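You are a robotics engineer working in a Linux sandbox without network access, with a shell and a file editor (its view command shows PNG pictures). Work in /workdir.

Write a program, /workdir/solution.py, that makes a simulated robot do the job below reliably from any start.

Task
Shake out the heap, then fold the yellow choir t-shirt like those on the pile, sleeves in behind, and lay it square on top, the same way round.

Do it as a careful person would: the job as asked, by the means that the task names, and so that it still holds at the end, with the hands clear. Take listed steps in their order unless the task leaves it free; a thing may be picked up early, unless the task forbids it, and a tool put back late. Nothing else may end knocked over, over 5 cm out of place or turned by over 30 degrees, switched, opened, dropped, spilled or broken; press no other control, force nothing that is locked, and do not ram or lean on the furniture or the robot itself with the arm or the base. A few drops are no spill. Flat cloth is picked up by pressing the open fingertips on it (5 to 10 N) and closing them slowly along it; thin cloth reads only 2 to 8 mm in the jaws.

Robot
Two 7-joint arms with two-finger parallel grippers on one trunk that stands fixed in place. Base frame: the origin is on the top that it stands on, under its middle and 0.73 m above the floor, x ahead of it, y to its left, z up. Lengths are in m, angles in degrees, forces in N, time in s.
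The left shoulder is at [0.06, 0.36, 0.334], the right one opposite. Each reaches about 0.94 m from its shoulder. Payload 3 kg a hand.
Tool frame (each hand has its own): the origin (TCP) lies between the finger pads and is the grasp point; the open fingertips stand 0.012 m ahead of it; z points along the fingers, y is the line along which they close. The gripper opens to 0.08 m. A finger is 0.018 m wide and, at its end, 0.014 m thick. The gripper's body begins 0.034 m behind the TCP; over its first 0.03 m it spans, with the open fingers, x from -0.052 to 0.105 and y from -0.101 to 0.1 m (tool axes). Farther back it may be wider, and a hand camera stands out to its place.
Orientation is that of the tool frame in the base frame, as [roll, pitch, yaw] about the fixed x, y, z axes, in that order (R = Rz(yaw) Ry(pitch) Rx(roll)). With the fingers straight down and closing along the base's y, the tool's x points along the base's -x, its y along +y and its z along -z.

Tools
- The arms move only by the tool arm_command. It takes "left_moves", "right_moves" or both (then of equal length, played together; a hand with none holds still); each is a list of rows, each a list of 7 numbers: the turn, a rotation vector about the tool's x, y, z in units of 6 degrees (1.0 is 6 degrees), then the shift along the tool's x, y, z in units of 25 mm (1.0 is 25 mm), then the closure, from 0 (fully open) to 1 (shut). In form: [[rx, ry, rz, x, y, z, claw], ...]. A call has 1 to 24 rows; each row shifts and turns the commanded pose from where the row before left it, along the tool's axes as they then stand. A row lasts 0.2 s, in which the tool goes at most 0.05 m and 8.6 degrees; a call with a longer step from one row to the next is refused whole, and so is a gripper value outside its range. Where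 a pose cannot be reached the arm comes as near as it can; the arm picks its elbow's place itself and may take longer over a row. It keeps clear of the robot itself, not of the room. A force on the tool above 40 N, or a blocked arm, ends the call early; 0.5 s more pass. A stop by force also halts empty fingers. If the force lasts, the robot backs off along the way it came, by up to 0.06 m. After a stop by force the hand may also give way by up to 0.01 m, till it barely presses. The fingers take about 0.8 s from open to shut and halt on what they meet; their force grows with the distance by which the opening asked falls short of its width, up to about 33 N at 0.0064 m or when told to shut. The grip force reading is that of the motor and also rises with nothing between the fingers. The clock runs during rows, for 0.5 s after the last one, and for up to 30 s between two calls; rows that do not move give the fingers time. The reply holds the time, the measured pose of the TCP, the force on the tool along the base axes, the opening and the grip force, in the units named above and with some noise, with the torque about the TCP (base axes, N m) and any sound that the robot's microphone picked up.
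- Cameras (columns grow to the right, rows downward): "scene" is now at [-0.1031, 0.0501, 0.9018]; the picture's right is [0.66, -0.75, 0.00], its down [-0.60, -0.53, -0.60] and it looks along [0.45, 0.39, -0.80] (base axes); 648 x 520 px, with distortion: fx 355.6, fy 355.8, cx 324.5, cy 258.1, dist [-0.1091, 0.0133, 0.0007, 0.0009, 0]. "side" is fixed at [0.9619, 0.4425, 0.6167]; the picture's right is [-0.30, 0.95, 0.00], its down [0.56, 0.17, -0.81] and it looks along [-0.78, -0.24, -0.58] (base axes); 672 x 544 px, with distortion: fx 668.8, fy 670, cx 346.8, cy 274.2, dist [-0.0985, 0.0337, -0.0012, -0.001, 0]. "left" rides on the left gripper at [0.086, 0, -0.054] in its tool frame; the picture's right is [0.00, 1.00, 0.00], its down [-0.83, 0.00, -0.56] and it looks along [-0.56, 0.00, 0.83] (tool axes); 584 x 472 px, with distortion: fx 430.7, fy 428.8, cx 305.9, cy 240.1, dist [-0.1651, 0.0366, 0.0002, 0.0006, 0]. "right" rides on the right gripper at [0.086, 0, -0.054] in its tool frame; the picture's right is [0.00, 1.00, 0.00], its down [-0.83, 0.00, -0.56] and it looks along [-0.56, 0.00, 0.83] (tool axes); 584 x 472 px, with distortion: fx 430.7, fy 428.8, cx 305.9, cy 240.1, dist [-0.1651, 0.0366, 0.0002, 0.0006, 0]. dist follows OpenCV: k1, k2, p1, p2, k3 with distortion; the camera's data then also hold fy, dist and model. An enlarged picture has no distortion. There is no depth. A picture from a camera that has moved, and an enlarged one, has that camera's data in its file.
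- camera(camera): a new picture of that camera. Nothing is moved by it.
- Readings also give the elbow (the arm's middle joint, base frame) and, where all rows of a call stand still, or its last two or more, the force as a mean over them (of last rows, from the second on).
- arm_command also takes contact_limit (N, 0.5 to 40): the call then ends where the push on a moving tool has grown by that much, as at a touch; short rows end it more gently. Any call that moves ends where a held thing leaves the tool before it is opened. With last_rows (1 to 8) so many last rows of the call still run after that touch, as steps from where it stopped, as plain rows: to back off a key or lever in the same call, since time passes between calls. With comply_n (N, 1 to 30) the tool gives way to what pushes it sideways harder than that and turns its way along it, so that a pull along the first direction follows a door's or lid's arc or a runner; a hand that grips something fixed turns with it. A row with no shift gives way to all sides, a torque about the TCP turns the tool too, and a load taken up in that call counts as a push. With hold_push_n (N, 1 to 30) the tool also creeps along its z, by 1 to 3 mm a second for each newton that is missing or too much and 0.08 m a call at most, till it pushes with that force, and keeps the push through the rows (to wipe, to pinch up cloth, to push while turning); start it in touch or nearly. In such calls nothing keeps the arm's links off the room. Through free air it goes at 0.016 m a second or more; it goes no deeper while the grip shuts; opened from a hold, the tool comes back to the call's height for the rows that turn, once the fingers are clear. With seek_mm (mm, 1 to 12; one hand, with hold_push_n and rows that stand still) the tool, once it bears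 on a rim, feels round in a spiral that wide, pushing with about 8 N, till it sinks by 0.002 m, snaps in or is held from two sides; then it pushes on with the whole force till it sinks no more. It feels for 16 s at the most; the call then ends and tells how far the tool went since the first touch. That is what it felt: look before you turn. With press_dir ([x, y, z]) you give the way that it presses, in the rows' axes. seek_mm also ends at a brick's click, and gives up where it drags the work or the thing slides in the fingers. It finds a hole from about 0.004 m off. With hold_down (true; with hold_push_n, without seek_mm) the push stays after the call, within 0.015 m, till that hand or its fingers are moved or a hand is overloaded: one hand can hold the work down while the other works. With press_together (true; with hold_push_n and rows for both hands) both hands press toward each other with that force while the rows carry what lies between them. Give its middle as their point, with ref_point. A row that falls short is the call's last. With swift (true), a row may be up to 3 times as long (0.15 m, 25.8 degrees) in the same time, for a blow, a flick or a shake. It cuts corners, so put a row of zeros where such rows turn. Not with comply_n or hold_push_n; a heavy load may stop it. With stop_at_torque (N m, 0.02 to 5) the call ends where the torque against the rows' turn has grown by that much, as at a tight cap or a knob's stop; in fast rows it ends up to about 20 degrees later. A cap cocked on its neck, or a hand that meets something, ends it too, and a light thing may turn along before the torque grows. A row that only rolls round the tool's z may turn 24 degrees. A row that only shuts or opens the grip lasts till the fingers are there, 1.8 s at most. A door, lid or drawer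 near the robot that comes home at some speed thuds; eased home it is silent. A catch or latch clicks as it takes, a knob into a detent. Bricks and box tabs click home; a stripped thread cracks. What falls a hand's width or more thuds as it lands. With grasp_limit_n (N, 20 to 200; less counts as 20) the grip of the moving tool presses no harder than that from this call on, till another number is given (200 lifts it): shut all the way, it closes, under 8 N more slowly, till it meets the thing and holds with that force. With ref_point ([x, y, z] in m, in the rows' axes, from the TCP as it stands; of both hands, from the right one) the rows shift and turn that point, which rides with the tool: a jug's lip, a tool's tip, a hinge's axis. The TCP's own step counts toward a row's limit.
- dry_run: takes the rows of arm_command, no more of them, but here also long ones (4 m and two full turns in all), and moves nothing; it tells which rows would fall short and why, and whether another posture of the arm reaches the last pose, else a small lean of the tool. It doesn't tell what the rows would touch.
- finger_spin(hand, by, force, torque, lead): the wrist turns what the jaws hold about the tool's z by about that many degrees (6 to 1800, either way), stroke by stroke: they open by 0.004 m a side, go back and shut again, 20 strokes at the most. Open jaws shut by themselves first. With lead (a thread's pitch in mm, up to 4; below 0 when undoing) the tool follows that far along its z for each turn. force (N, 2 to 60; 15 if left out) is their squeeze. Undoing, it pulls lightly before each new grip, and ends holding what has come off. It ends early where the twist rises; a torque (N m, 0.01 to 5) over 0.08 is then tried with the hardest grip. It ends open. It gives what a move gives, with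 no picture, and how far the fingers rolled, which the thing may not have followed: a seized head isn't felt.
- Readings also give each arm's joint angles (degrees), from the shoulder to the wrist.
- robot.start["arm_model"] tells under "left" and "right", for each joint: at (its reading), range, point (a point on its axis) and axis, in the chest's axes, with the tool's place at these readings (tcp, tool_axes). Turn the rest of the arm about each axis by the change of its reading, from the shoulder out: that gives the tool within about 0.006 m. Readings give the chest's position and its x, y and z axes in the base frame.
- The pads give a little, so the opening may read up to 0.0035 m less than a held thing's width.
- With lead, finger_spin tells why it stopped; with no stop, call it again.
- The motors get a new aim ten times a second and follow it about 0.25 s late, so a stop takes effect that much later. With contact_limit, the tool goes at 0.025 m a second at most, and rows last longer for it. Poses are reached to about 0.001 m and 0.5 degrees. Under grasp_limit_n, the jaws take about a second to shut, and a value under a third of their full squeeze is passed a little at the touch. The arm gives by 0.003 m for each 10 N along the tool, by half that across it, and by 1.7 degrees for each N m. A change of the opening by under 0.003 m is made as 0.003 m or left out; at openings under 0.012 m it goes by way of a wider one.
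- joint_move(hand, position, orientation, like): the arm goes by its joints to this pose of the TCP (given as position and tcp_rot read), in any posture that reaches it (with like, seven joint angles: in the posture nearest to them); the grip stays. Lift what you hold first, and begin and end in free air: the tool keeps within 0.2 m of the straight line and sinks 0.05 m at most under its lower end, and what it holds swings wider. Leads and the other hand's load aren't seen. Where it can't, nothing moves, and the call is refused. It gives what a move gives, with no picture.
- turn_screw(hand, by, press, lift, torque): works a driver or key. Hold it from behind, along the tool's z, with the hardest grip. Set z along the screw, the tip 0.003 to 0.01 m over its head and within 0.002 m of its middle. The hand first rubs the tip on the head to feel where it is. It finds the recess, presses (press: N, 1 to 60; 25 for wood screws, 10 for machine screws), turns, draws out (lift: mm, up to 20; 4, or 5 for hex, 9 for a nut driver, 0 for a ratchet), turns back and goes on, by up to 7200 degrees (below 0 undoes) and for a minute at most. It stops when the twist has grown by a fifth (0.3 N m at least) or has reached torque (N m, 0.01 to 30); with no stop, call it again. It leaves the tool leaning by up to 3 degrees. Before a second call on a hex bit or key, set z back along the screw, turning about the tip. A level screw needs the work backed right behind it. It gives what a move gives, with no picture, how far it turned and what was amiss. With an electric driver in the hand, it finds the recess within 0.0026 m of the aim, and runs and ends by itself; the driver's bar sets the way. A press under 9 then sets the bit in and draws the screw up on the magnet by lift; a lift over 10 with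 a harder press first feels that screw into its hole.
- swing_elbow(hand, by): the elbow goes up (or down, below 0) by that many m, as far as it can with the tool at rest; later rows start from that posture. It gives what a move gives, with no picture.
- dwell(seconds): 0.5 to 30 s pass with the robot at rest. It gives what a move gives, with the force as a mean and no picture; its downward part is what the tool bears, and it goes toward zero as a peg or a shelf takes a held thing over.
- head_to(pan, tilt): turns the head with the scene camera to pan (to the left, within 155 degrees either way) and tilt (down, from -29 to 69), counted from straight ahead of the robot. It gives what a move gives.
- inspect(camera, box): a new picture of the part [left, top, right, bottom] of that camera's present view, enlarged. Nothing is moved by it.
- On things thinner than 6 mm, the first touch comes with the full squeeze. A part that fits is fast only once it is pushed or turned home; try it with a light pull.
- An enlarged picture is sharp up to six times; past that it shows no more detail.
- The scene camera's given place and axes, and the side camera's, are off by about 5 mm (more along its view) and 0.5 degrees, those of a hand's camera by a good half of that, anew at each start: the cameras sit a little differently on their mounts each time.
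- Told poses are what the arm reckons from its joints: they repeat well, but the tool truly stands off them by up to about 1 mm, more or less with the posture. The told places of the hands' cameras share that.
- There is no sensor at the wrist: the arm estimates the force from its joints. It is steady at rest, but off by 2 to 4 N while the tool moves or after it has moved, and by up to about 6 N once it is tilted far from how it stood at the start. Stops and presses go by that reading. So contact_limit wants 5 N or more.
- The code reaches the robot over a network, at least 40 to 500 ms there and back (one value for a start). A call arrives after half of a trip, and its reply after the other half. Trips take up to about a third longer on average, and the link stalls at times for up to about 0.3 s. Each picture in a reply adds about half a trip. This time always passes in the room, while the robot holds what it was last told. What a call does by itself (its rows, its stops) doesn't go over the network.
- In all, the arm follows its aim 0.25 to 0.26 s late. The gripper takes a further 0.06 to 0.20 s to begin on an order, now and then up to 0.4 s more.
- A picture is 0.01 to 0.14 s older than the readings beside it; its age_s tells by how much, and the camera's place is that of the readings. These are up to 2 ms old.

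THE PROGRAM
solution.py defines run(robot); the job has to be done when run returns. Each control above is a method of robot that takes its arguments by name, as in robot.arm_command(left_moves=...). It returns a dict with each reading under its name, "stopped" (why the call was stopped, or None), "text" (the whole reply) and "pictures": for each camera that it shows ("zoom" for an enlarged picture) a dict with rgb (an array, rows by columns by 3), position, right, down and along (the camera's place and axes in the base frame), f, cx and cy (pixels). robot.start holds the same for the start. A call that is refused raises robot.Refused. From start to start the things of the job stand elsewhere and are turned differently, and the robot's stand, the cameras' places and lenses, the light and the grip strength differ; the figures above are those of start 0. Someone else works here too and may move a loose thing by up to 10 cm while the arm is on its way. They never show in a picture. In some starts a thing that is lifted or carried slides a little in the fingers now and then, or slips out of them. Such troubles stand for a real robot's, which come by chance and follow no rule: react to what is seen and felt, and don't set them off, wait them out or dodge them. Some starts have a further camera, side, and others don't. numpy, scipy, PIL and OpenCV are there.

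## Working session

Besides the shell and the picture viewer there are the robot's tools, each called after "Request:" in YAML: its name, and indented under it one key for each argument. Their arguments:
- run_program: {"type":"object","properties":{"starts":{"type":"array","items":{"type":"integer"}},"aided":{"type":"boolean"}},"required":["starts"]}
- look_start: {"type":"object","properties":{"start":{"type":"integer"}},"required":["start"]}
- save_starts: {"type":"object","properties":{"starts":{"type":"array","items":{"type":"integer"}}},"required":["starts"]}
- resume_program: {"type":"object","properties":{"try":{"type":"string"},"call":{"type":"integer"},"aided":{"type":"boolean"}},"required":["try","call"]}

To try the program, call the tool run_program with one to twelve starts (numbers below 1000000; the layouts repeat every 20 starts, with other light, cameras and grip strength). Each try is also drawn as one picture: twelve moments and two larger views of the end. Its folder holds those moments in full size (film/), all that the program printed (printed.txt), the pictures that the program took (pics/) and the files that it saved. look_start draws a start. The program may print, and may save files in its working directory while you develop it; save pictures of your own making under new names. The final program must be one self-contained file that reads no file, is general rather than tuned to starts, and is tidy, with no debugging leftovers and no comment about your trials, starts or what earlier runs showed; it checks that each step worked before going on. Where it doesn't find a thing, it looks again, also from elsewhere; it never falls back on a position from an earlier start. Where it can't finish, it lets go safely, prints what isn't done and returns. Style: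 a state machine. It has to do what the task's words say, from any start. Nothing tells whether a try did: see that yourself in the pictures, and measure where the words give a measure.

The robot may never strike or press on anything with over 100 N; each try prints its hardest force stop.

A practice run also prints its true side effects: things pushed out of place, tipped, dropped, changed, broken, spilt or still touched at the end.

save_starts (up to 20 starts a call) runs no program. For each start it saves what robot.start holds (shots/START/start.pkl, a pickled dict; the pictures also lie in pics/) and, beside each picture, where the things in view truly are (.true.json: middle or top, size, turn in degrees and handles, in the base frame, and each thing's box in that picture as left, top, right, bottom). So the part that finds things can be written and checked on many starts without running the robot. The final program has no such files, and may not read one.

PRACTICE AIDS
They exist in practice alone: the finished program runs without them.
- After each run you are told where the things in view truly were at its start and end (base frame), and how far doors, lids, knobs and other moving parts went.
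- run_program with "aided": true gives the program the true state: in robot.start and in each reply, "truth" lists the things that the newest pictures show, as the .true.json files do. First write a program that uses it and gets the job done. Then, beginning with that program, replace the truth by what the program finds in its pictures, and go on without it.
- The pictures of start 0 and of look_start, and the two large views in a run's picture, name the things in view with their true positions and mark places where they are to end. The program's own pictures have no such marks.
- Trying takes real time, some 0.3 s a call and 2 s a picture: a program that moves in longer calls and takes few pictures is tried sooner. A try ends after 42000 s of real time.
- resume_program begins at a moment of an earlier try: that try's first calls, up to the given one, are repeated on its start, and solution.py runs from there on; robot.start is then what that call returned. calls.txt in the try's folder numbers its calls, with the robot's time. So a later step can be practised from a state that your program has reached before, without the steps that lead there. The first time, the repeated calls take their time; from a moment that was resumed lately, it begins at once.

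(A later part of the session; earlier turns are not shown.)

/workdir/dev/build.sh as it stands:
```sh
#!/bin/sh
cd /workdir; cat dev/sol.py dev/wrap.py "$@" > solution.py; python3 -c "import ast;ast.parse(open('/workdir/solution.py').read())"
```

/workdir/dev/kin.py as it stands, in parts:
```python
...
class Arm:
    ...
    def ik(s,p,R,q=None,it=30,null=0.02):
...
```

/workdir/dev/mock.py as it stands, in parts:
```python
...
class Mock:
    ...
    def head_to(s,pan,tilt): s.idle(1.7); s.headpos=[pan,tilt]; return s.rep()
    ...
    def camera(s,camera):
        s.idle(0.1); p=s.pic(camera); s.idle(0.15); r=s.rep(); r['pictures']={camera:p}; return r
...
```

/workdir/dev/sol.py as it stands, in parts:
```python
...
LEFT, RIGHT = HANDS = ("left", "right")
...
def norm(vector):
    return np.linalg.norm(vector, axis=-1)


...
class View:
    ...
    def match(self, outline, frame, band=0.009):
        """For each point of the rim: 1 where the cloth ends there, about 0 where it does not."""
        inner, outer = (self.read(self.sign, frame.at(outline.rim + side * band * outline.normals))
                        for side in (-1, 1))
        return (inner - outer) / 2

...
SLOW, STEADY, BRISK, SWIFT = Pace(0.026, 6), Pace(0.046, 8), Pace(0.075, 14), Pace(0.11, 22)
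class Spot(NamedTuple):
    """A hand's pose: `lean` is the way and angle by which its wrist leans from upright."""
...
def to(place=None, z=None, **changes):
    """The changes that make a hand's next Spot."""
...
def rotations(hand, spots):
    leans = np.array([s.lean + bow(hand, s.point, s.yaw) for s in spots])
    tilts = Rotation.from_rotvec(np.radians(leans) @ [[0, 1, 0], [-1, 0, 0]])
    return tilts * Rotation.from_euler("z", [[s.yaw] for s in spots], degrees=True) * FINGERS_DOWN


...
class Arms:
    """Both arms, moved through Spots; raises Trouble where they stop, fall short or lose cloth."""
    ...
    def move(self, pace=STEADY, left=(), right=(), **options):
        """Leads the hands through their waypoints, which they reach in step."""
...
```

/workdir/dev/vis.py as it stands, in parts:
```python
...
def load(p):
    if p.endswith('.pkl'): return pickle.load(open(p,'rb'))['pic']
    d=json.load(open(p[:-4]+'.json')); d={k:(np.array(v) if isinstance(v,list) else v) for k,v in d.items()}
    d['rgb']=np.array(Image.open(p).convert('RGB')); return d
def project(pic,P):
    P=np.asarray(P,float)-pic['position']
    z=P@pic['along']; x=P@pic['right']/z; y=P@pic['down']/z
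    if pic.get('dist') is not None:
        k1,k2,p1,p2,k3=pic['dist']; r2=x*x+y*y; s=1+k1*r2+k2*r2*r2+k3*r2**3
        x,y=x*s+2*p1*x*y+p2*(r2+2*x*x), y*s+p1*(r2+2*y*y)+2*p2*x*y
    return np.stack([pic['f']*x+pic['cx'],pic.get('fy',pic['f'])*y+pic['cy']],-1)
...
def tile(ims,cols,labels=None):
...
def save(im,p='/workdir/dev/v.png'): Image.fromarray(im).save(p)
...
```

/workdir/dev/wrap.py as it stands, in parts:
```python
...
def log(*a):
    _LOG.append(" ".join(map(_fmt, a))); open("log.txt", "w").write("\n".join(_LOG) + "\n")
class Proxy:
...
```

Request:
run_program:
  starts: [13,0,6]
  aided: true

```text
start 13: the program crashed; ended at 26 s after 17 calls; force stops 0; side effects: none; picture: runs/010_start13/film.png
truly, at the start (base frame, m): yellow choir t-shirt middle [0.428, 0.459, 0.03], its own corners (two of the hem, then the upper outer ends) [[0.418, 0.428, 0.002], [0.406, 0.486, 0.002], [0.417, 0.57, 0.001], [0.477, 0.423, 0.001]], the middle of its top edge [0.435, 0.477, 0.051], 19% lying open; folded choir t-shirt middle [0.319, 0.182, 0.037], turned 68.0 degrees; folded choir t-shirt middle [0.319, 0.178, 0.016], turned 67.0 degrees; shirt board middle [0.319, 0.18, 0.003], turned 67.0 degrees
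truly, at the end (base frame, m): yellow choir t-shirt middle [0.428, 0.459, 0.03], its own corners (two of the hem, then the upper outer ends) [[0.418, 0.428, 0.002], [0.406, 0.486, 0.002], [0.417, 0.57, 0.001], [0.477, 0.423, 0.001]], the middle of its top edge [0.435, 0.477, 0.051], 19% lying open; folded choir t-shirt middle [0.319, 0.182, 0.037], turned 68.0 degrees; folded choir t-shirt middle [0.319, 0.178, 0.016], turned 67.0 degrees; shirt board middle [0.319, 0.18, 0.003], turned 67.0 degrees
Traceback (most recent call last):
  File "solution.py", line 1069, in run
    arms.move(SWIFT,right=[to((0.75,-0.3),0.5,yaw=180,lean=(0,0))]); arms.move(SWIFT,right=[to((0.6,-0.3),0.5,lean=(55,0))]); robot.camera(camera="right")
                                                                     ~~~~~~~~~^^^^^^^^^^^^^^^^^^^^^^^^^^^^^^^^^^^^^^^^^^^^^^
  File "solution.py", line 412, in move
    self.play({hand: path[1:] for hand, path in paths.items()}, **options)
    ~~~~~~~~~^^^^^^^^^^^^^^^^^^^^^^^^^^^^^^^^^^^^^^^^^^^^^^^^^^^^^^^^^^^^^
  File "solution.py", line 390, in play
    raise Trouble("an arm fell short")
<run_path>.Trouble: an arm fell short

start 0: the program crashed; ended at 25 s after 17 calls; force stops 0; side effects: none; picture: runs/010_start0/film.png
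truly, at the start (base frame, m): yellow choir t-shirt middle [0.422, 0.481, 0.03], its own corners (two of the hem, then the upper outer ends) [[0.432, 0.512, 0.002], [0.444, 0.454, 0.002], [0.433, 0.37, 0.001], [0.373, 0.517, 0.001]], the middle of its top edge [0.415, 0.463, 0.052], 20% lying open; folded choir t-shirt middle [0.306, 0.203, 0.037], turned 95.0 degrees; folded choir t-shirt middle [0.303, 0.199, 0.016], turned 93.0 degrees; shirt board middle [0.307, 0.202, 0.003], turned 94.0 degrees
truly, at the end (base frame, m): yellow choir t-shirt middle [0.422, 0.481, 0.03], its own corners (two of the hem, then the upper outer ends) [[0.432, 0.512, 0.002], [0.444, 0.454, 0.002], [0.433, 0.37, 0.001], [0.373, 0.517, 0.001]], the middle of its top edge [0.415, 0.463, 0.052], 20% lying open; folded choir t-shirt middle [0.306, 0.203, 0.037], turned 95.0 degrees; folded choir t-shirt middle [0.303, 0.199, 0.016], turned 93.0 degrees; shirt board middle [0.307, 0.202, 0.003], turned 94.0 degrees
Traceback (most recent call last):
  File "solution.py", line 1069, in run
    arms.move(SWIFT,right=[to((0.75,-0.3),0.5,yaw=180,lean=(0,0))]); arms.move(SWIFT,right=[to((0.6,-0.3),0.5,lean=(55,0))]); robot.camera(camera="right")
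                                                                     ~~~~~~~~~^^^^^^^^^^^^^^^^^^^^^^^^^^^^^^^^^^^^^^^^^^^^^^
  File "solution.py", line 412, in move
    self.play({hand: path[1:] for hand, path in paths.items()}, **options)
    ~~~~~~~~~^^^^^^^^^^^^^^^^^^^^^^^^^^^^^^^^^^^^^^^^^^^^^^^^^^^^^^^^^^^^^
  File "solution.py", line 390, in play
    raise Trouble("an arm fell short")
<run_path>.Trouble: an arm fell short

start 6: the program crashed; ended at 22 s after 17 calls; force stops 0; side effects: none; picture: runs/010_start6/film.png
truly, at the start (base frame, m): yellow choir t-shirt middle [0.43, 0.476, 0.033], its own corners (two of the hem, then the upper outer ends) [[0.365, 0.473, 0.002], [0.42, 0.471, 0.001], [0.458, 0.378, 0.001], [0.373, 0.554, 0.006]], the middle of its top edge [0.512, 0.47, 0.002], 20% lying open; folded choir t-shirt middle [0.359, 0.227, 0.037], turned 100.0 degrees; folded choir t-shirt middle [0.356, 0.22, 0.016], turned 98.0 degrees; shirt board middle [0.359, 0.226, 0.003], turned 99.0 degrees
truly, at the end (base frame, m): yellow choir t-shirt middle [0.43, 0.476, 0.033], its own corners (two of the hem, then the upper outer ends) [[0.365, 0.473, 0.002], [0.42, 0.471, 0.001], [0.458, 0.378, 0.001], [0.373, 0.554, 0.006]], the middle of its top edge [0.512, 0.47, 0.002], 20% lying open; folded choir t-shirt middle [0.359, 0.227, 0.037], turned 100.0 degrees; folded choir t-shirt middle [0.356, 0.22, 0.016], turned 98.0 degrees; shirt board middle [0.359, 0.226, 0.003], turned 99.0 degrees
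Traceback (most recent call last):
  File "solution.py", line 1069, in run
    arms.move(SWIFT,right=[to((0.75,-0.3),0.5,yaw=180,lean=(0,0))]); arms.move(SWIFT,right=[to((0.6,-0.3),0.5,lean=(55,0))]); robot.camera(camera="right")
                                                                     ~~~~~~~~~^^^^^^^^^^^^^^^^^^^^^^^^^^^^^^^^^^^^^^^^^^^^^^
  File "solution.py", line 412, in move
    self.play({hand: path[1:] for hand, path in paths.items()}, **options)
    ~~~~~~~~~^^^^^^^^^^^^^^^^^^^^^^^^^^^^^^^^^^^^^^^^^^^^^^^^^^^^^^^^^^^^^
  File "solution.py", line 390, in play
    raise Trouble("an arm fell short")
<run_path>.Trouble: an arm fell short
```

```bash
cd /workdir/dev; python3 - <<'EOF'
from vis import *
ims=[];L=[]
for s in (13,0,6):
    for f in sorted(glob.glob(f'../runs/010_start{s}/pics/0*_scene.png'))[1:5]:
        ims.append(cv2.resize(load(f)['rgb'],(486,390))); L.append(f'{s} {f[-13:-10]}')
ims=[np.uint8(255*(i/255)**0.65) for i in ims]
save(tile(ims,4,L))
EOF
```

```text
(no output)
```

View /workdir/dev/v.png

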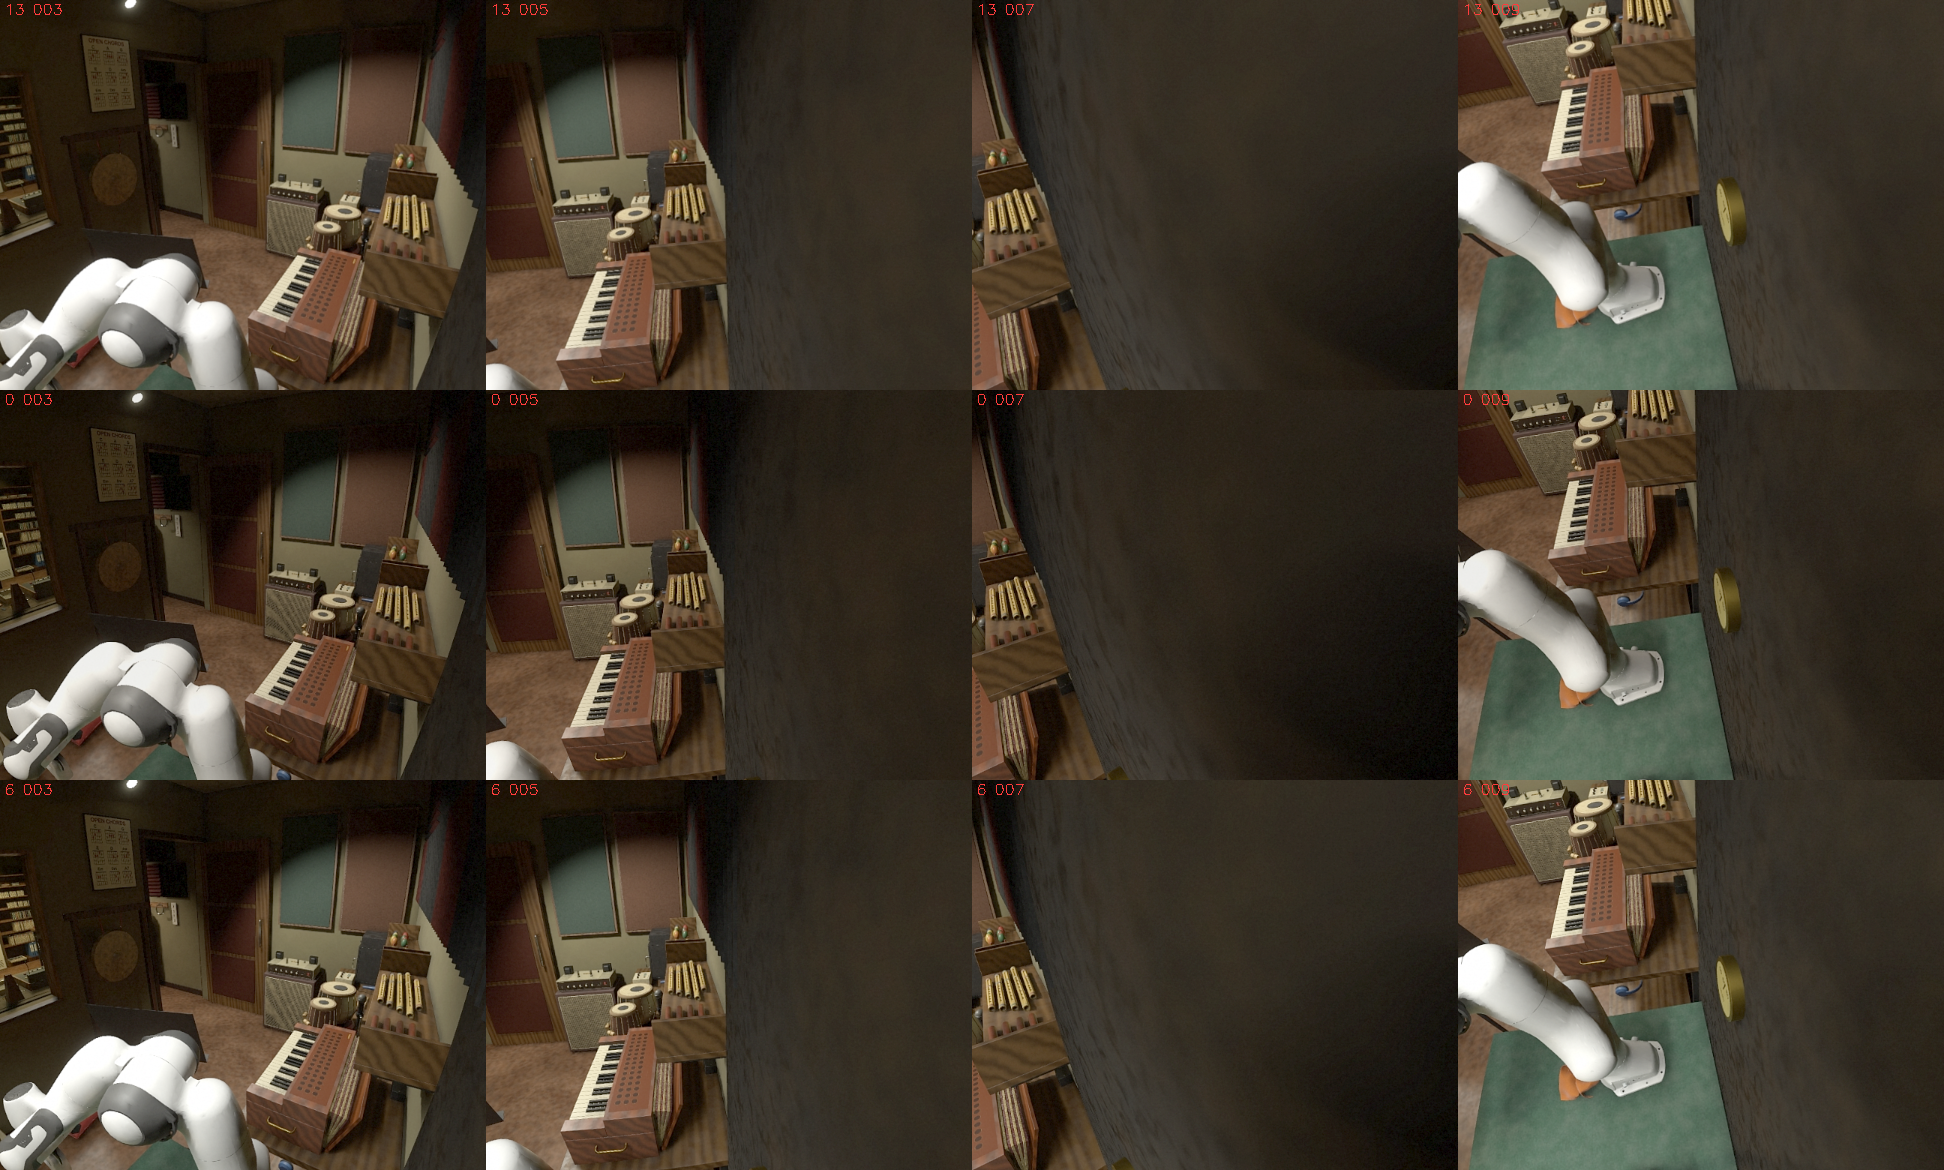

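```bash
cd /workdir/dev; python3 - <<'EOF'
from vis import *
p=load('../runs/010_start13/pics/003_scene.png'); im=np.uint8(255*(p['rgb']/255)**0.65)
q=load('../runs/010_start13/pics/009_scene.png'); im2=np.uint8(255*(q['rgb']/255)**0.65)
print(p['position'],q['position'])
def grid(pic,im):
    im=cv2.resize(im,None,fx=1.5,fy=1.5)
    for y,c in ((-0.6,(255,0,0)),(-0.7,(0,255,0)),(-0.8,(0,128,255))):
        for z in np.arange(0,0.8,0.1):
            for x in (-0.26,):
                u=project(pic,[x,y,z])*1.5; cv2.circle(im,(int(u[0]),int(u[1])),2,c,-1); cv2.putText(im,f'{z:.1f}',(int(u[0])+3,int(u[1])),0,0.35,c)
    for P in ([-0.25,-0.56,0],[0.545,-0.56,0]):
        u=project(pic,P)*1.5; cv2.circle(im,(int(u[0]),int(u[1])),4,(255,0,255),1)
    return im
save(tile([grid(p,im),grid(q,im2)],2))
EOF
```

```text
[-0.1116 -0.0835  0.9536] [-0.1728 -0.0732  0.8998]
```

View /workdir/dev/v.png

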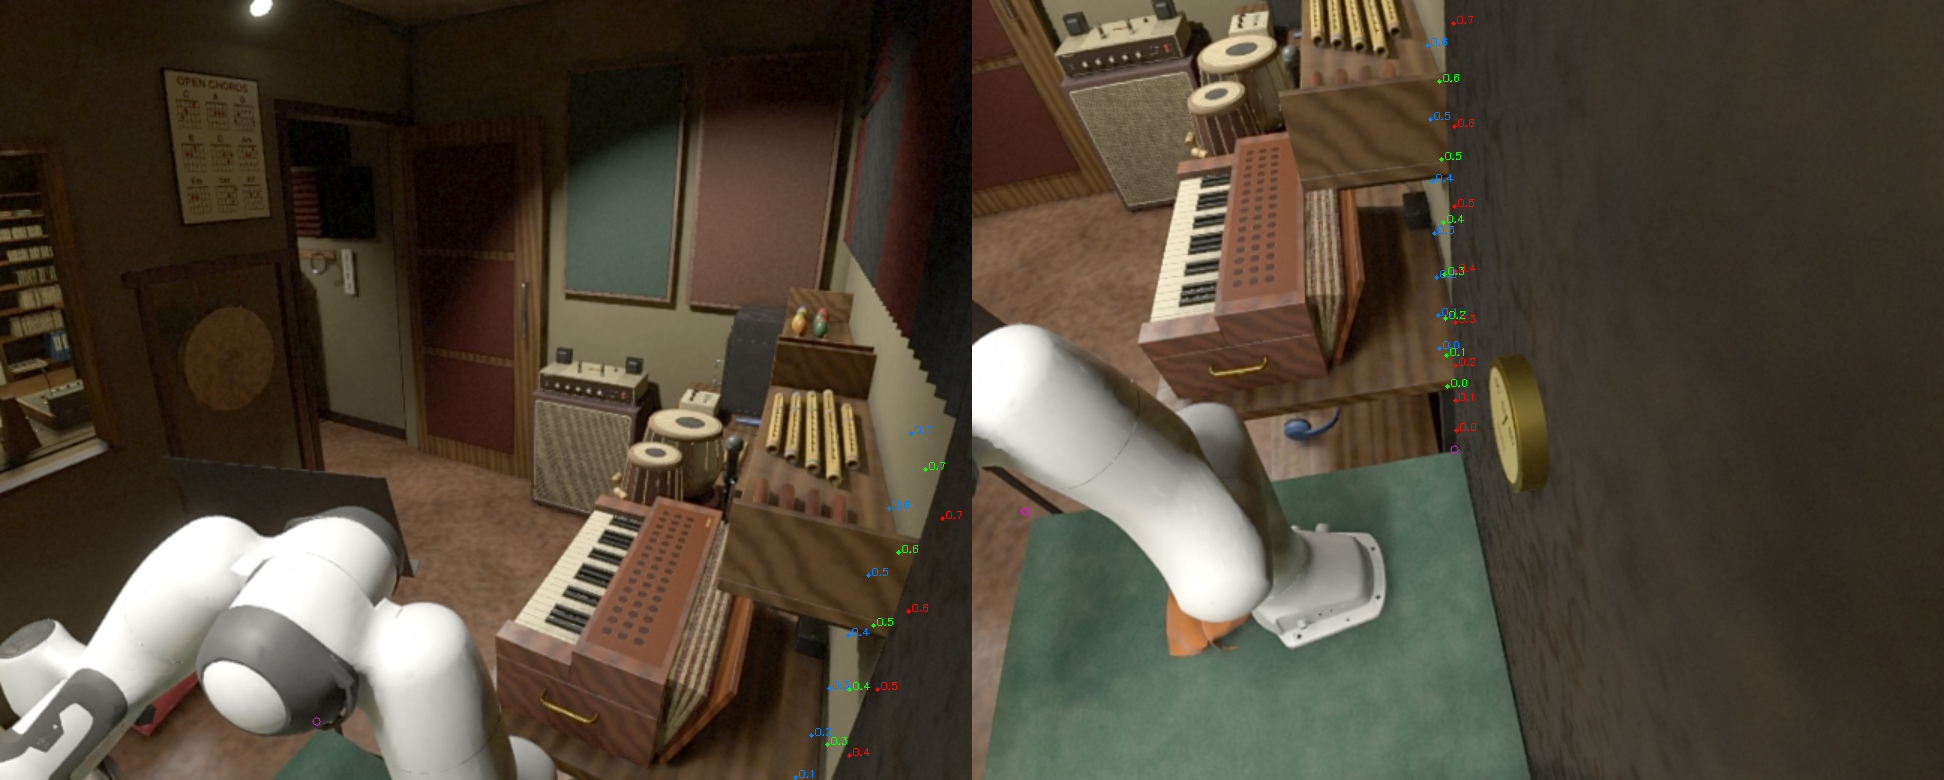

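```bash
cd /workdir/dev; python3 - <<'EOF'
from vis import *
from kin import *
p=load('../runs/010_start13/pics/003_scene.png'); q=load('../runs/010_start13/pics/009_scene.png')
def ray(pic,uv):
    u=cv2.undistortPoints(np.array([[uv]],float)/1.5,np.array([[pic['f'],0,pic['cx']],[0,pic['fy'],pic['cy']],[0,0,1]]),pic['dist'])[0,0]
    d=pic['along']+u[0]*pic['right']+u[1]*pic['down']; return pic['position'],d/np.linalg.norm(d)
def tri(a,b):
    (o1,d1),(o2,d2)=ray(p,a),ray(q,b); t=np.linalg.lstsq(np.c_[d1,-d2],o2-o1,rcond=None)[0]; return ((o1+d1*t[0]+o2+d2*t[1])/2).round(3)
for a,b in (((730,497),(308,92)),((920,540),(475,75)),((717,585),(330,192)),((888,635),(478,178)),((497,622),(170,323)),((413,573),(35,323))): print(tri(a,b))
for uv in ((530,355),(560,490)):
    o,d=ray(q,uv); print('clock',(o+d*(-0.25-o[0])/d[0]).round(3))
for uv in ((165,460),(385,478),(413,573)):
    o,d=ray(p,uv); print('stand',[(o+d*(z-o[2])/d[2]).round(2).tolist() for z in (0.5,0.4,0.3,0.2)])
# elbow at the hit
from sol import *
a=Arm('right'); P=np.array([0.39,-0.451,0.285])
R=rotations(RIGHT,[Spot(P,130,np.zeros(2),0)])[0].as_matrix()
for q1 in range(-20,120,10):
    q,e,er,J=a.ik(P,R,q=np.radians([q1,-50,-q1-10,150,0,90,-100]),null=0); print(np.degrees(q).round(),J[3].round(3),round(e,4))
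EOF
```

```text
[-0.073 -0.783  0.571]
[-0.272 -0.7    0.614]
[-0.079 -0.734  0.46 ]
[-0.274 -0.698  0.483]
[ 0.328 -0.89   0.096]
[ 0.354 -0.65   0.376]
clock [-0.25  -0.325  0.569]
clock [-0.25  -0.223  0.548]
stand [[0.83, -0.54, 0.5], [1.03, -0.64, 0.4], [1.24, -0.74, 0.3], [1.45, -0.84, 0.2]]
stand [[0.44, -0.7, 0.5], [0.56, -0.84, 0.4], [0.68, -0.97, 0.3], [0.81, -1.11, 0.2]]
stand [[0.25, -0.53, 0.5], [0.33, -0.63, 0.4], [0.41, -0.73, 0.3], [0.5, -0.82, 0.2]]
[ -10.  -34.   -6.  159.   -4.   55. -142.] [-0.05  -0.349  0.641] 0.0
[  -2.  -35.  -14.  159.   -9.   56. -138.] [-0.056 -0.376  0.639] 0.0
[   6.  -36.  -22.  158.  -15.   57. -133.] [-0.062 -0.405  0.634] 0.0
[  14.  -39.  -30.  158.  -21.   59. -128.] [-0.067 -0.435  0.625] 0.0
[  22.  -42.  -37.  157.  -27.   61. -123.] [-0.071 -0.467  0.614] 0.0
[  29.  -45.  -43.  157.  -33.   64. -119.] [-0.073 -0.498  0.598] 0.0
[  34.  -49.  -48.  156.  -38.   67. -115.] [-0.074 -0.526  0.581] 0.0
[  39.  -53.  -51.  156.  -42.   70. -111.] [-0.073 -0.549  0.565] 0.0
[  42.  -56.  -54.  155.  -44.   72. -109.] [-0.072 -0.566  0.551] 0.0
[  43.  -58.  -55.  155.  -46.   74. -108.] [-0.07  -0.575  0.542] 0.0
[  44.  -59.  -55.  155.  -47.   75. -107.] [-0.07  -0.579  0.538] 0.0
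[  44.  -59.  -55.  155.  -47.   75. -107.] [-0.07  -0.578  0.539] 0.0
[  43.  -57.  -54.  155.  -46.   74. -108.] [-0.071 -0.573  0.544] 0.0
[  41.  -56.  -53.  155.  -44.   72. -109.] [-0.072 -0.563  0.553] 0.0
```

```bash
cd /workdir/dev; cat > survey2.py <<'EOF'
def run(robot):
    global _P
    _P = Proxy(robot); _P.state = "start"
    arms=Arms(_P); arms.move(SWIFT,left=[to((0.44,0.27),0.28,yaw=-90)],right=[to((0.3,-0.45),0.08,yaw=90)])
    for x in (0.3,0.55,0.75):
        try: arms.move(BRISK,left=[to((x,-0.05),0.5,lean=(0,45))])
        except Trouble as e: print(e)
        robot.camera(camera="left")
    robot.head_to(pan=-50,tilt=35); robot.camera(camera="scene")
EOF
./build.sh dev/survey2.py; python3 - <<'EOF'
from vis import *
ims=[np.uint8(255*(load(f)['rgb']/255)**0.65) for f in sorted(glob.glob(f'../runs/010_start13/pics/0*_scene.png'))[5:8]]
save(tile(ims,3),'/workdir/dev/v2.png')
EOF
```

```text
(no output)
```

Request:
run_program:
  starts: [13,0,6]
  aided: true

```text
start 13: the program ran to its end; ended at 15 s after 9 calls; force stops 0; side effects: none; picture: runs/011_start13/film.png
truly, at the start (base frame, m): yellow choir t-shirt middle [0.428, 0.459, 0.03], its own corners (two of the hem, then the upper outer ends) [[0.418, 0.428, 0.002], [0.406, 0.486, 0.002], [0.417, 0.57, 0.001], [0.477, 0.423, 0.001]], the middle of its top edge [0.435, 0.477, 0.051], 19% lying open; folded choir t-shirt middle [0.319, 0.182, 0.037], turned 68.0 degrees; folded choir t-shirt middle [0.319, 0.178, 0.016], turned 67.0 degrees; shirt board middle [0.319, 0.18, 0.003], turned 67.0 degrees
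truly, at the end (base frame, m): yellow choir t-shirt middle [0.428, 0.459, 0.03], its own corners (two of the hem, then the upper outer ends) [[0.418, 0.428, 0.002], [0.406, 0.486, 0.002], [0.417, 0.57, 0.001], [0.477, 0.423, 0.001]], the middle of its top edge [0.435, 0.477, 0.051], 19% lying open

start 0: the program ran to its end; ended at 14 s after 9 calls; force stops 0; side effects: none; picture: runs/011_start0/film.png
truly, at the start (base frame, m): yellow choir t-shirt middle [0.422, 0.481, 0.03], its own corners (two of the hem, then the upper outer ends) [[0.432, 0.512, 0.002], [0.444, 0.454, 0.002], [0.433, 0.37, 0.001], [0.373, 0.517, 0.001]], the middle of its top edge [0.415, 0.463, 0.052], 20% lying open; folded choir t-shirt middle [0.306, 0.203, 0.037], turned 95.0 degrees; folded choir t-shirt middle [0.303, 0.199, 0.016], turned 93.0 degrees; shirt board middle [0.307, 0.202, 0.003], turned 94.0 degrees
truly, at the end (base frame, m): yellow choir t-shirt middle [0.422, 0.481, 0.03], its own corners (two of the hem, then the upper outer ends) [[0.432, 0.512, 0.002], [0.444, 0.454, 0.002], [0.433, 0.37, 0.001], [0.373, 0.517, 0.001]], the middle of its top edge [0.415, 0.463, 0.052], 20% lying open

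start 6: the program ran to its end; ended at 14 s after 9 calls; force stops 0; side effects: none; picture: runs/011_start6/film.png
truly, at the start (base frame, m): yellow choir t-shirt middle [0.43, 0.476, 0.033], its own corners (two of the hem, then the upper outer ends) [[0.365, 0.473, 0.002], [0.42, 0.471, 0.001], [0.458, 0.378, 0.001], [0.373, 0.554, 0.006]], the middle of its top edge [0.512, 0.47, 0.002], 20% lying open; folded choir t-shirt middle [0.359, 0.227, 0.037], turned 100.0 degrees; folded choir t-shirt middle [0.356, 0.22, 0.016], turned 98.0 degrees; shirt board middle [0.359, 0.226, 0.003], turned 99.0 degrees
truly, at the end (base frame, m): yellow choir t-shirt middle [0.43, 0.476, 0.033], its own corners (two of the hem, then the upper outer ends) [[0.365, 0.473, 0.002], [0.42, 0.471, 0.001], [0.458, 0.378, 0.001], [0.373, 0.554, 0.006]], the middle of its top edge [0.512, 0.47, 0.002], 20% lying open
```

View /workdir/dev/v2.png

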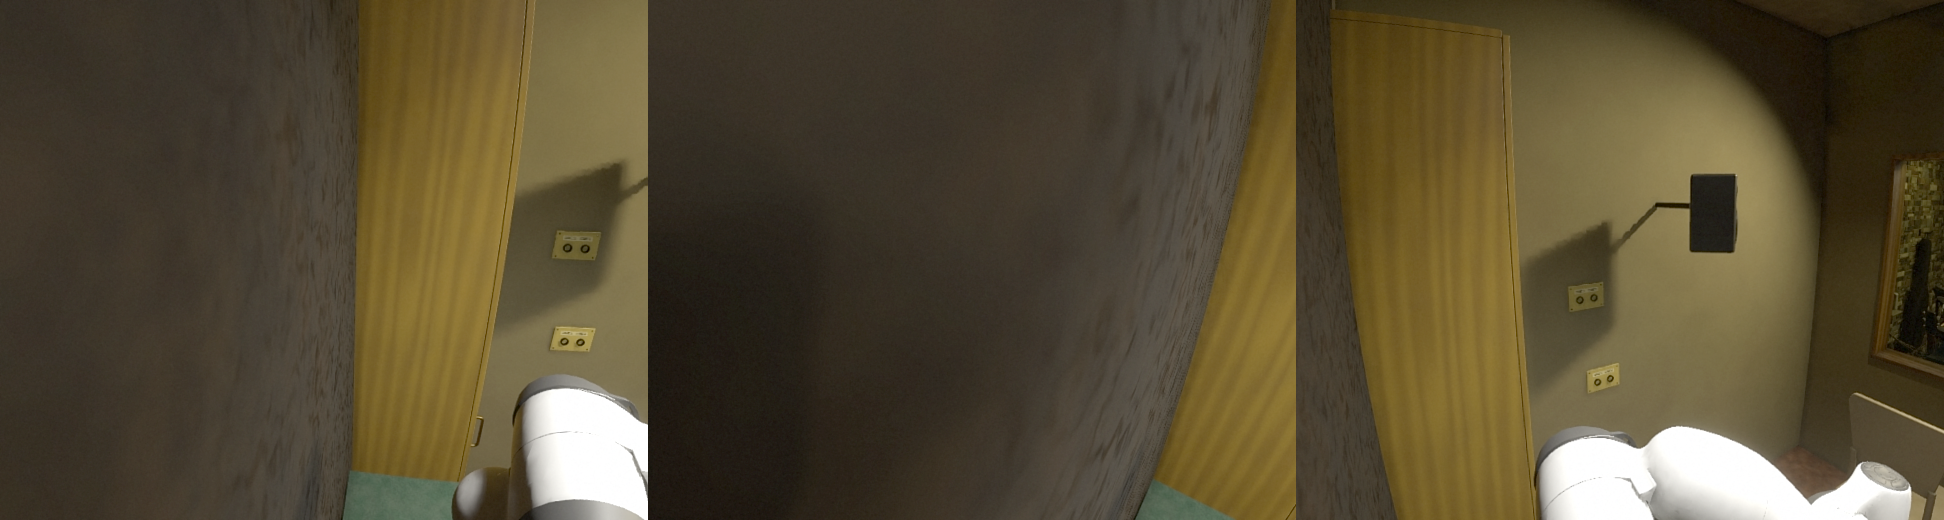

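```bash
cd /workdir/dev; python3 - <<'EOF'
from vis import *
F=sorted(glob.glob(f'../runs/011_start13/pics/00[1-9]_*.png')); print(F)
ims=[np.uint8(255*(load(f)['rgb']/255)**0.65) for f in F]
for s in (0,6): ims.append(np.uint8(255*(load(sorted(glob.glob(f'../runs/011_start{s}/pics/00[1-9]_left.png'))[1])['rgb']/255)**0.65))
save(tile(ims,3))
EOF
```

```text
['../runs/011_start13/pics/004_left.png', '../runs/011_start13/pics/006_left.png', '../runs/011_start13/pics/008_left.png']
```

View /workdir/dev/v.png

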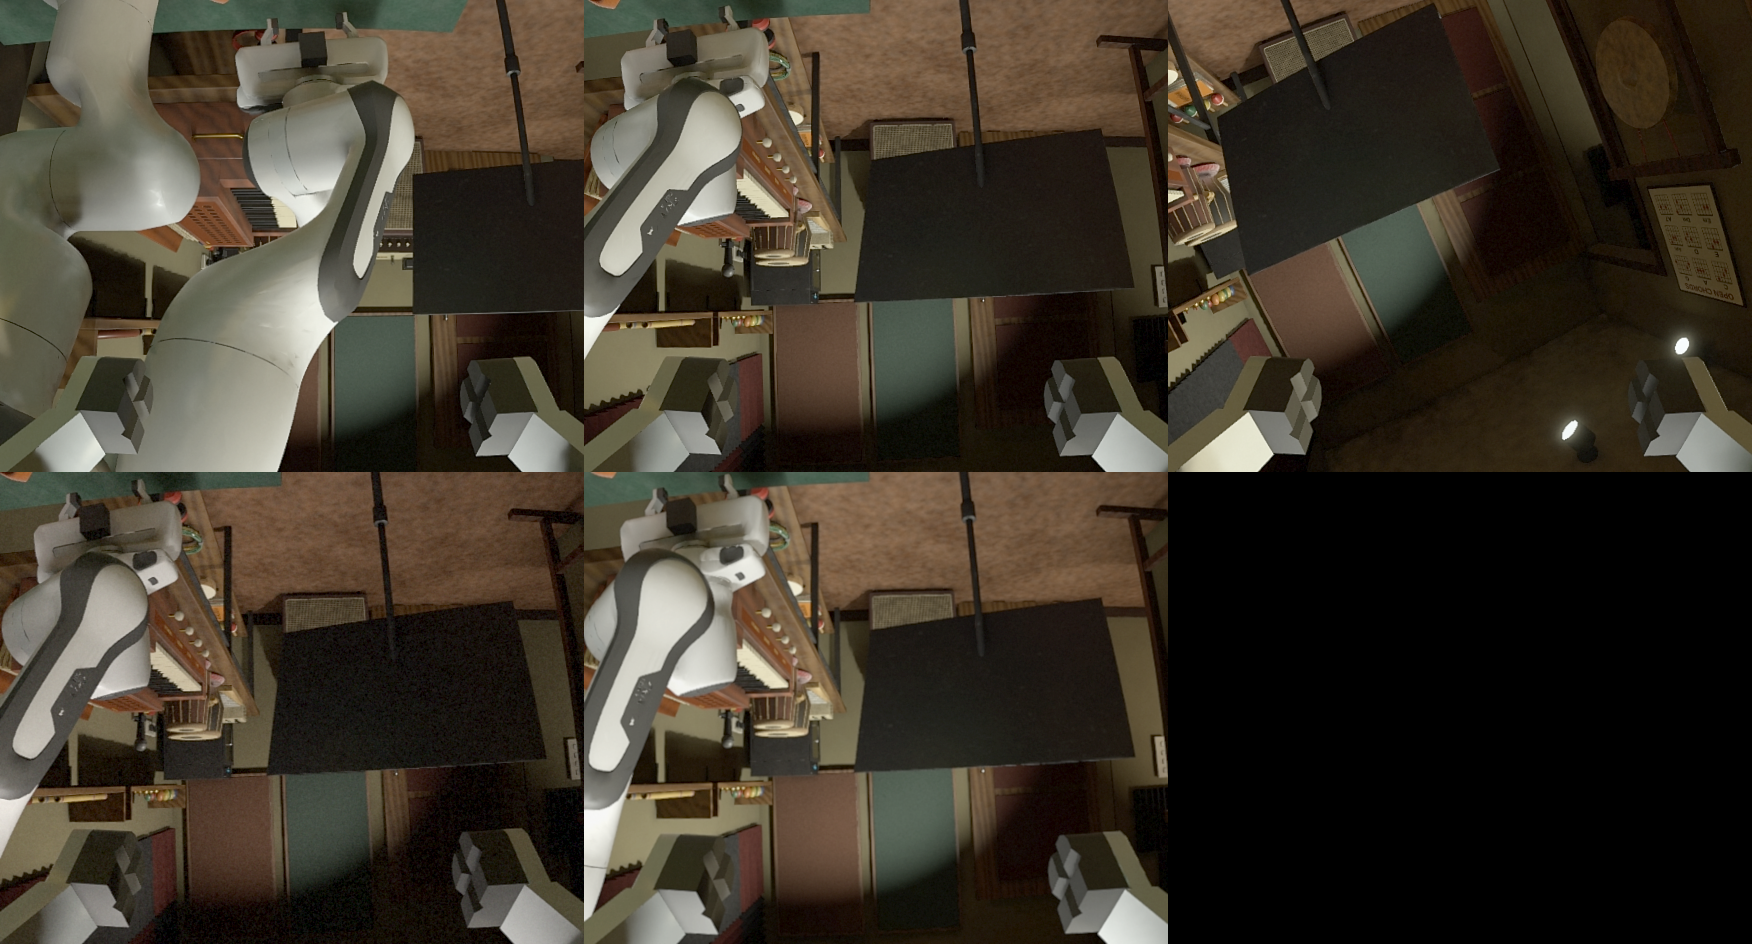

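```bash
cd /workdir/dev; python3 - <<'EOF'
from vis import *
A,B,C=[load(f) for f in sorted(glob.glob(f'../runs/011_start13/pics/00[1-9]_*.png'))]
def ray(pic,uv):
    u=cv2.undistortPoints(np.array([[uv]],float),np.array([[pic['f'],0,pic['cx']],[0,pic['fy'],pic['cy']],[0,0,1]]),pic['dist'])[0,0]
    d=pic['along']+u[0]*pic['right']+u[1]*pic['down']; return pic['position'],d/np.linalg.norm(d)
def tri(p,a,q,b):
    (o1,d1),(o2,d2)=ray(p,a),ray(q,b); t=np.linalg.lstsq(np.c_[d1,-d2],o2-o1,rcond=None)[0]; return ((o1+d1*t[0]+o2+d2*t[1])/2).round(3)
print(tri(A,(414,175),B,(871-584,160)),tri(A,(413,314),B,(854-584,302)),tri(B,(1102-584,128),C,(1436-1168,4)),tri(B,(1134-584,288),C,(1500-1168,168)),tri(A,(512,65),B,(968-584,42)))
EOF
```

```text
[ 0.54  -0.848  0.161] [ 0.5   -0.753  0.468] [ 0.993 -0.697  0.157] [ 0.951 -0.592  0.469] [ 0.754 -0.75  -0.067]
```

```bash
cd /workdir/runs; python3 - <<'EOF'
import glob,re
for f in sorted(glob.glob('009_start*/log.txt')):
    out=[];t0=0
    for l in open(f):
        if l.startswith('=='): out.append('\n   '+l[3:].strip()+':')
        m=re.match(r'  #(\d+) t=(\S+)',l)
        if m:
            q={h:v for h,v in re.findall(r'\| ([lr])\d.*?q3=(-?\d+)',l)}; t=float(m[2])
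            out.append(f"{q.get('l','')}/{q.get('r','')}"+(f"({t-t0:.0f}s)" if t-t0>2.9 else '')+('!' if 'reach' in l else '')); t0=t
    print(f[:11],' '.join(out))
EOF
grep -h -o "right hand out of reach.*" 009_start5/log.txt; grep -h -o "left hand out of reach.*" 009_start1*/log.txt
```

```text
009_start0/ -10/-40(3s) 
   inward: 9/-21 13/-17 8/-21 7/-20 6/-20 6/-18 8/-11 7/19 7/19 -10/-111(5s) -18/-109 /-14(4s) 
   outward: 1/-2 5/2 13/-1 21/-8 21/-6 14/-3 8/-2 5/-1 4/-1 2/-10 -7/-15 
   halve: 6/26 11/43 9/32 9/32 10/42 10/40 7/25 5/14 11/10 10/8 3/5 3/3 3/3 0/-6 -8/-14 18/ 
   fold: 23/-38(3s) 25/-45 23/-42 23/-41 23/-42 24/-44 
   stack: 29/-38 31/-25 31/-26 22/-31 19/-40 15/-55 13/-46 17/-44 19/-43 19/-43 21/-50 
   park: 20/-39 19/-51
009_start10 2/-39 
   inward: 20/-20 24/-16 19/-19 18/-19 15/-18 16/-18 16/-11 15/30 15/30 3/-112(5s) -5/-110 /-15(4s) 
   outward: 14/-1 18/1 24/-1 33/-7 35/-5 30/-2 20/-1 15/-0 15/-0 19/-9 10/-15 
   halve: 23/27 25/44 21/32 21/32 21/12 10/-15 35/ 
   fold: 37/12 38/17! 
   stack: 39/-13! 
   park: 122/-35(3s) 119/-54 0/(5s)
009_start13 8/-40(3s) 
   inward: 28/-22 33/-19 29/-23 26/-22 24/-20 24/-20 23/-14 22/11 22/11 23/-110(4s) 3/-109 /-14(4s) 
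   outward: 22/-3 27/-0 32/-3 41/-11 44/-10 38/-5 24/-3 21/-2 21/-2 29/-10 18/-16 
   halve: 31/22 31/38 29/28 29/28 32/10 18/-16 47/ 
   fold: 55/9 55/13! 
   stack: 60/-49(4s)! 
   park: 49/-60 48/-62
009_start16 4/-48(3s) 
   inward: 22/-27 27/-24 22/-30 20/-29 19/-27 19/-25 19/-18 18/5 18/4 6/-110(5s) -2/-109 /-14(5s) 
   outward: 17/-2 20/1 26/-2 35/-9 37/-7 32/-4 22/-3 16/-1 16/-1 21/-11 11/-16 
   halve: 25/24 26/41 24/31 24/30 25/39 30/37 26/23 24/13 28/8 29/5 18/3 16/2 16/2 21/-9 13/-17 40/ 
   fold: 44/-37 43/-46 39/-31 39/-31 39/-31 40/-34 
   stack: 46/-37 49/-24 61/-20 54/-20 51/-25 49/-30 48/-18 50/-17 44/-26 44/-30 54/-28 
   park: 52/9 47/-4
009_start2/ 3/-48(3s) 
   inward: 21/-27 25/-24 21/-30 19/-29 16/-27 16/-26 17/-18 15/6 15/6 4/-109(5s) -4/-108 /-14(5s) 
   outward: 15/-1 18/2 25/-0 34/-7 36/-5 31/-2 21/-1 15/-0 15/-0 20/-9 10/-15 
   halve: 24/27 25/44 22/33 22/32 23/42 27/40 25/26 24/15 28/10 29/8 18/5 16/4 16/4 21/-6 10/-14 33/ 
   fold: 41/-33 40/-39 36/-43 36/-43 36/-43 37/-44 
   stack: 43/-32 45/-21 52/-19 40/-20 37/-24 34/-18 5/-8(3s) 9/-5 12/-4 12/-4 15/-5 
   park: 13/-12 14/-27
009_start5/ 3/-32 
   inward: 22/-17 27/-14 22/-16 20/-15 17/-14 17/-13 18/-10 17/22 17/22 17/-112(5s) -2/-110 /-14(5s) 
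   outward: 18/-4 22/-2 28/-4 36/-12 37/-11 30/-8 19/-5 16/-4 16/-4 24/-11 11/-18 
   halve: 25/18(3s) 26/34 24/26 24/26 25/32 27/30 25/17 24/7 27/2 27/-0 17/-2 15/-1 14/-1 17/-14 8/-21 37/ 
   fold: 41/-44(3s) 40/-59 39/-67! 
   stack: 43/-41 46/-28 57/-18 50/-9 49/-9 46/-10 45/-9 48/-11 44/-10 44/-10 54/-14 
   park: 51/-61(4s)!
right hand out of reach, approached as far as the arm can: row 1 (row 1: the arm would meet the robot's body; short by 0.005 m and 0.0 degrees)
right hand out of reach, approached as far as the arm can: row 4 (row 4: the arm would meet the robot's body; short by 0.048 m and 5.0 degrees)
left hand out of reach, approached as far as the arm can: row 1 (row 1: the arm would meet the other arm; short by 0.008 m and 4.0 degrees) right hand out of reach, approached as far as the arm can: row 1 (row 1: the arm would meet the other arm; short by 0.02 m and 1.0 degrees)
left hand out of reach, approached as far as the arm can: row 2 (row 2: the arm would meet the other arm; short by 0.014 m and 0.0 degrees)
left hand out of reach, approached as far as the arm can: row 1 (row 1: the arm would meet the other arm; short by 0.016 m and 8.0 degrees) right hand out of reach, approached as far as the arm can: row 1 (row 1: the arm would meet the other arm; short by 0.03 m and 1.0 degrees)
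```

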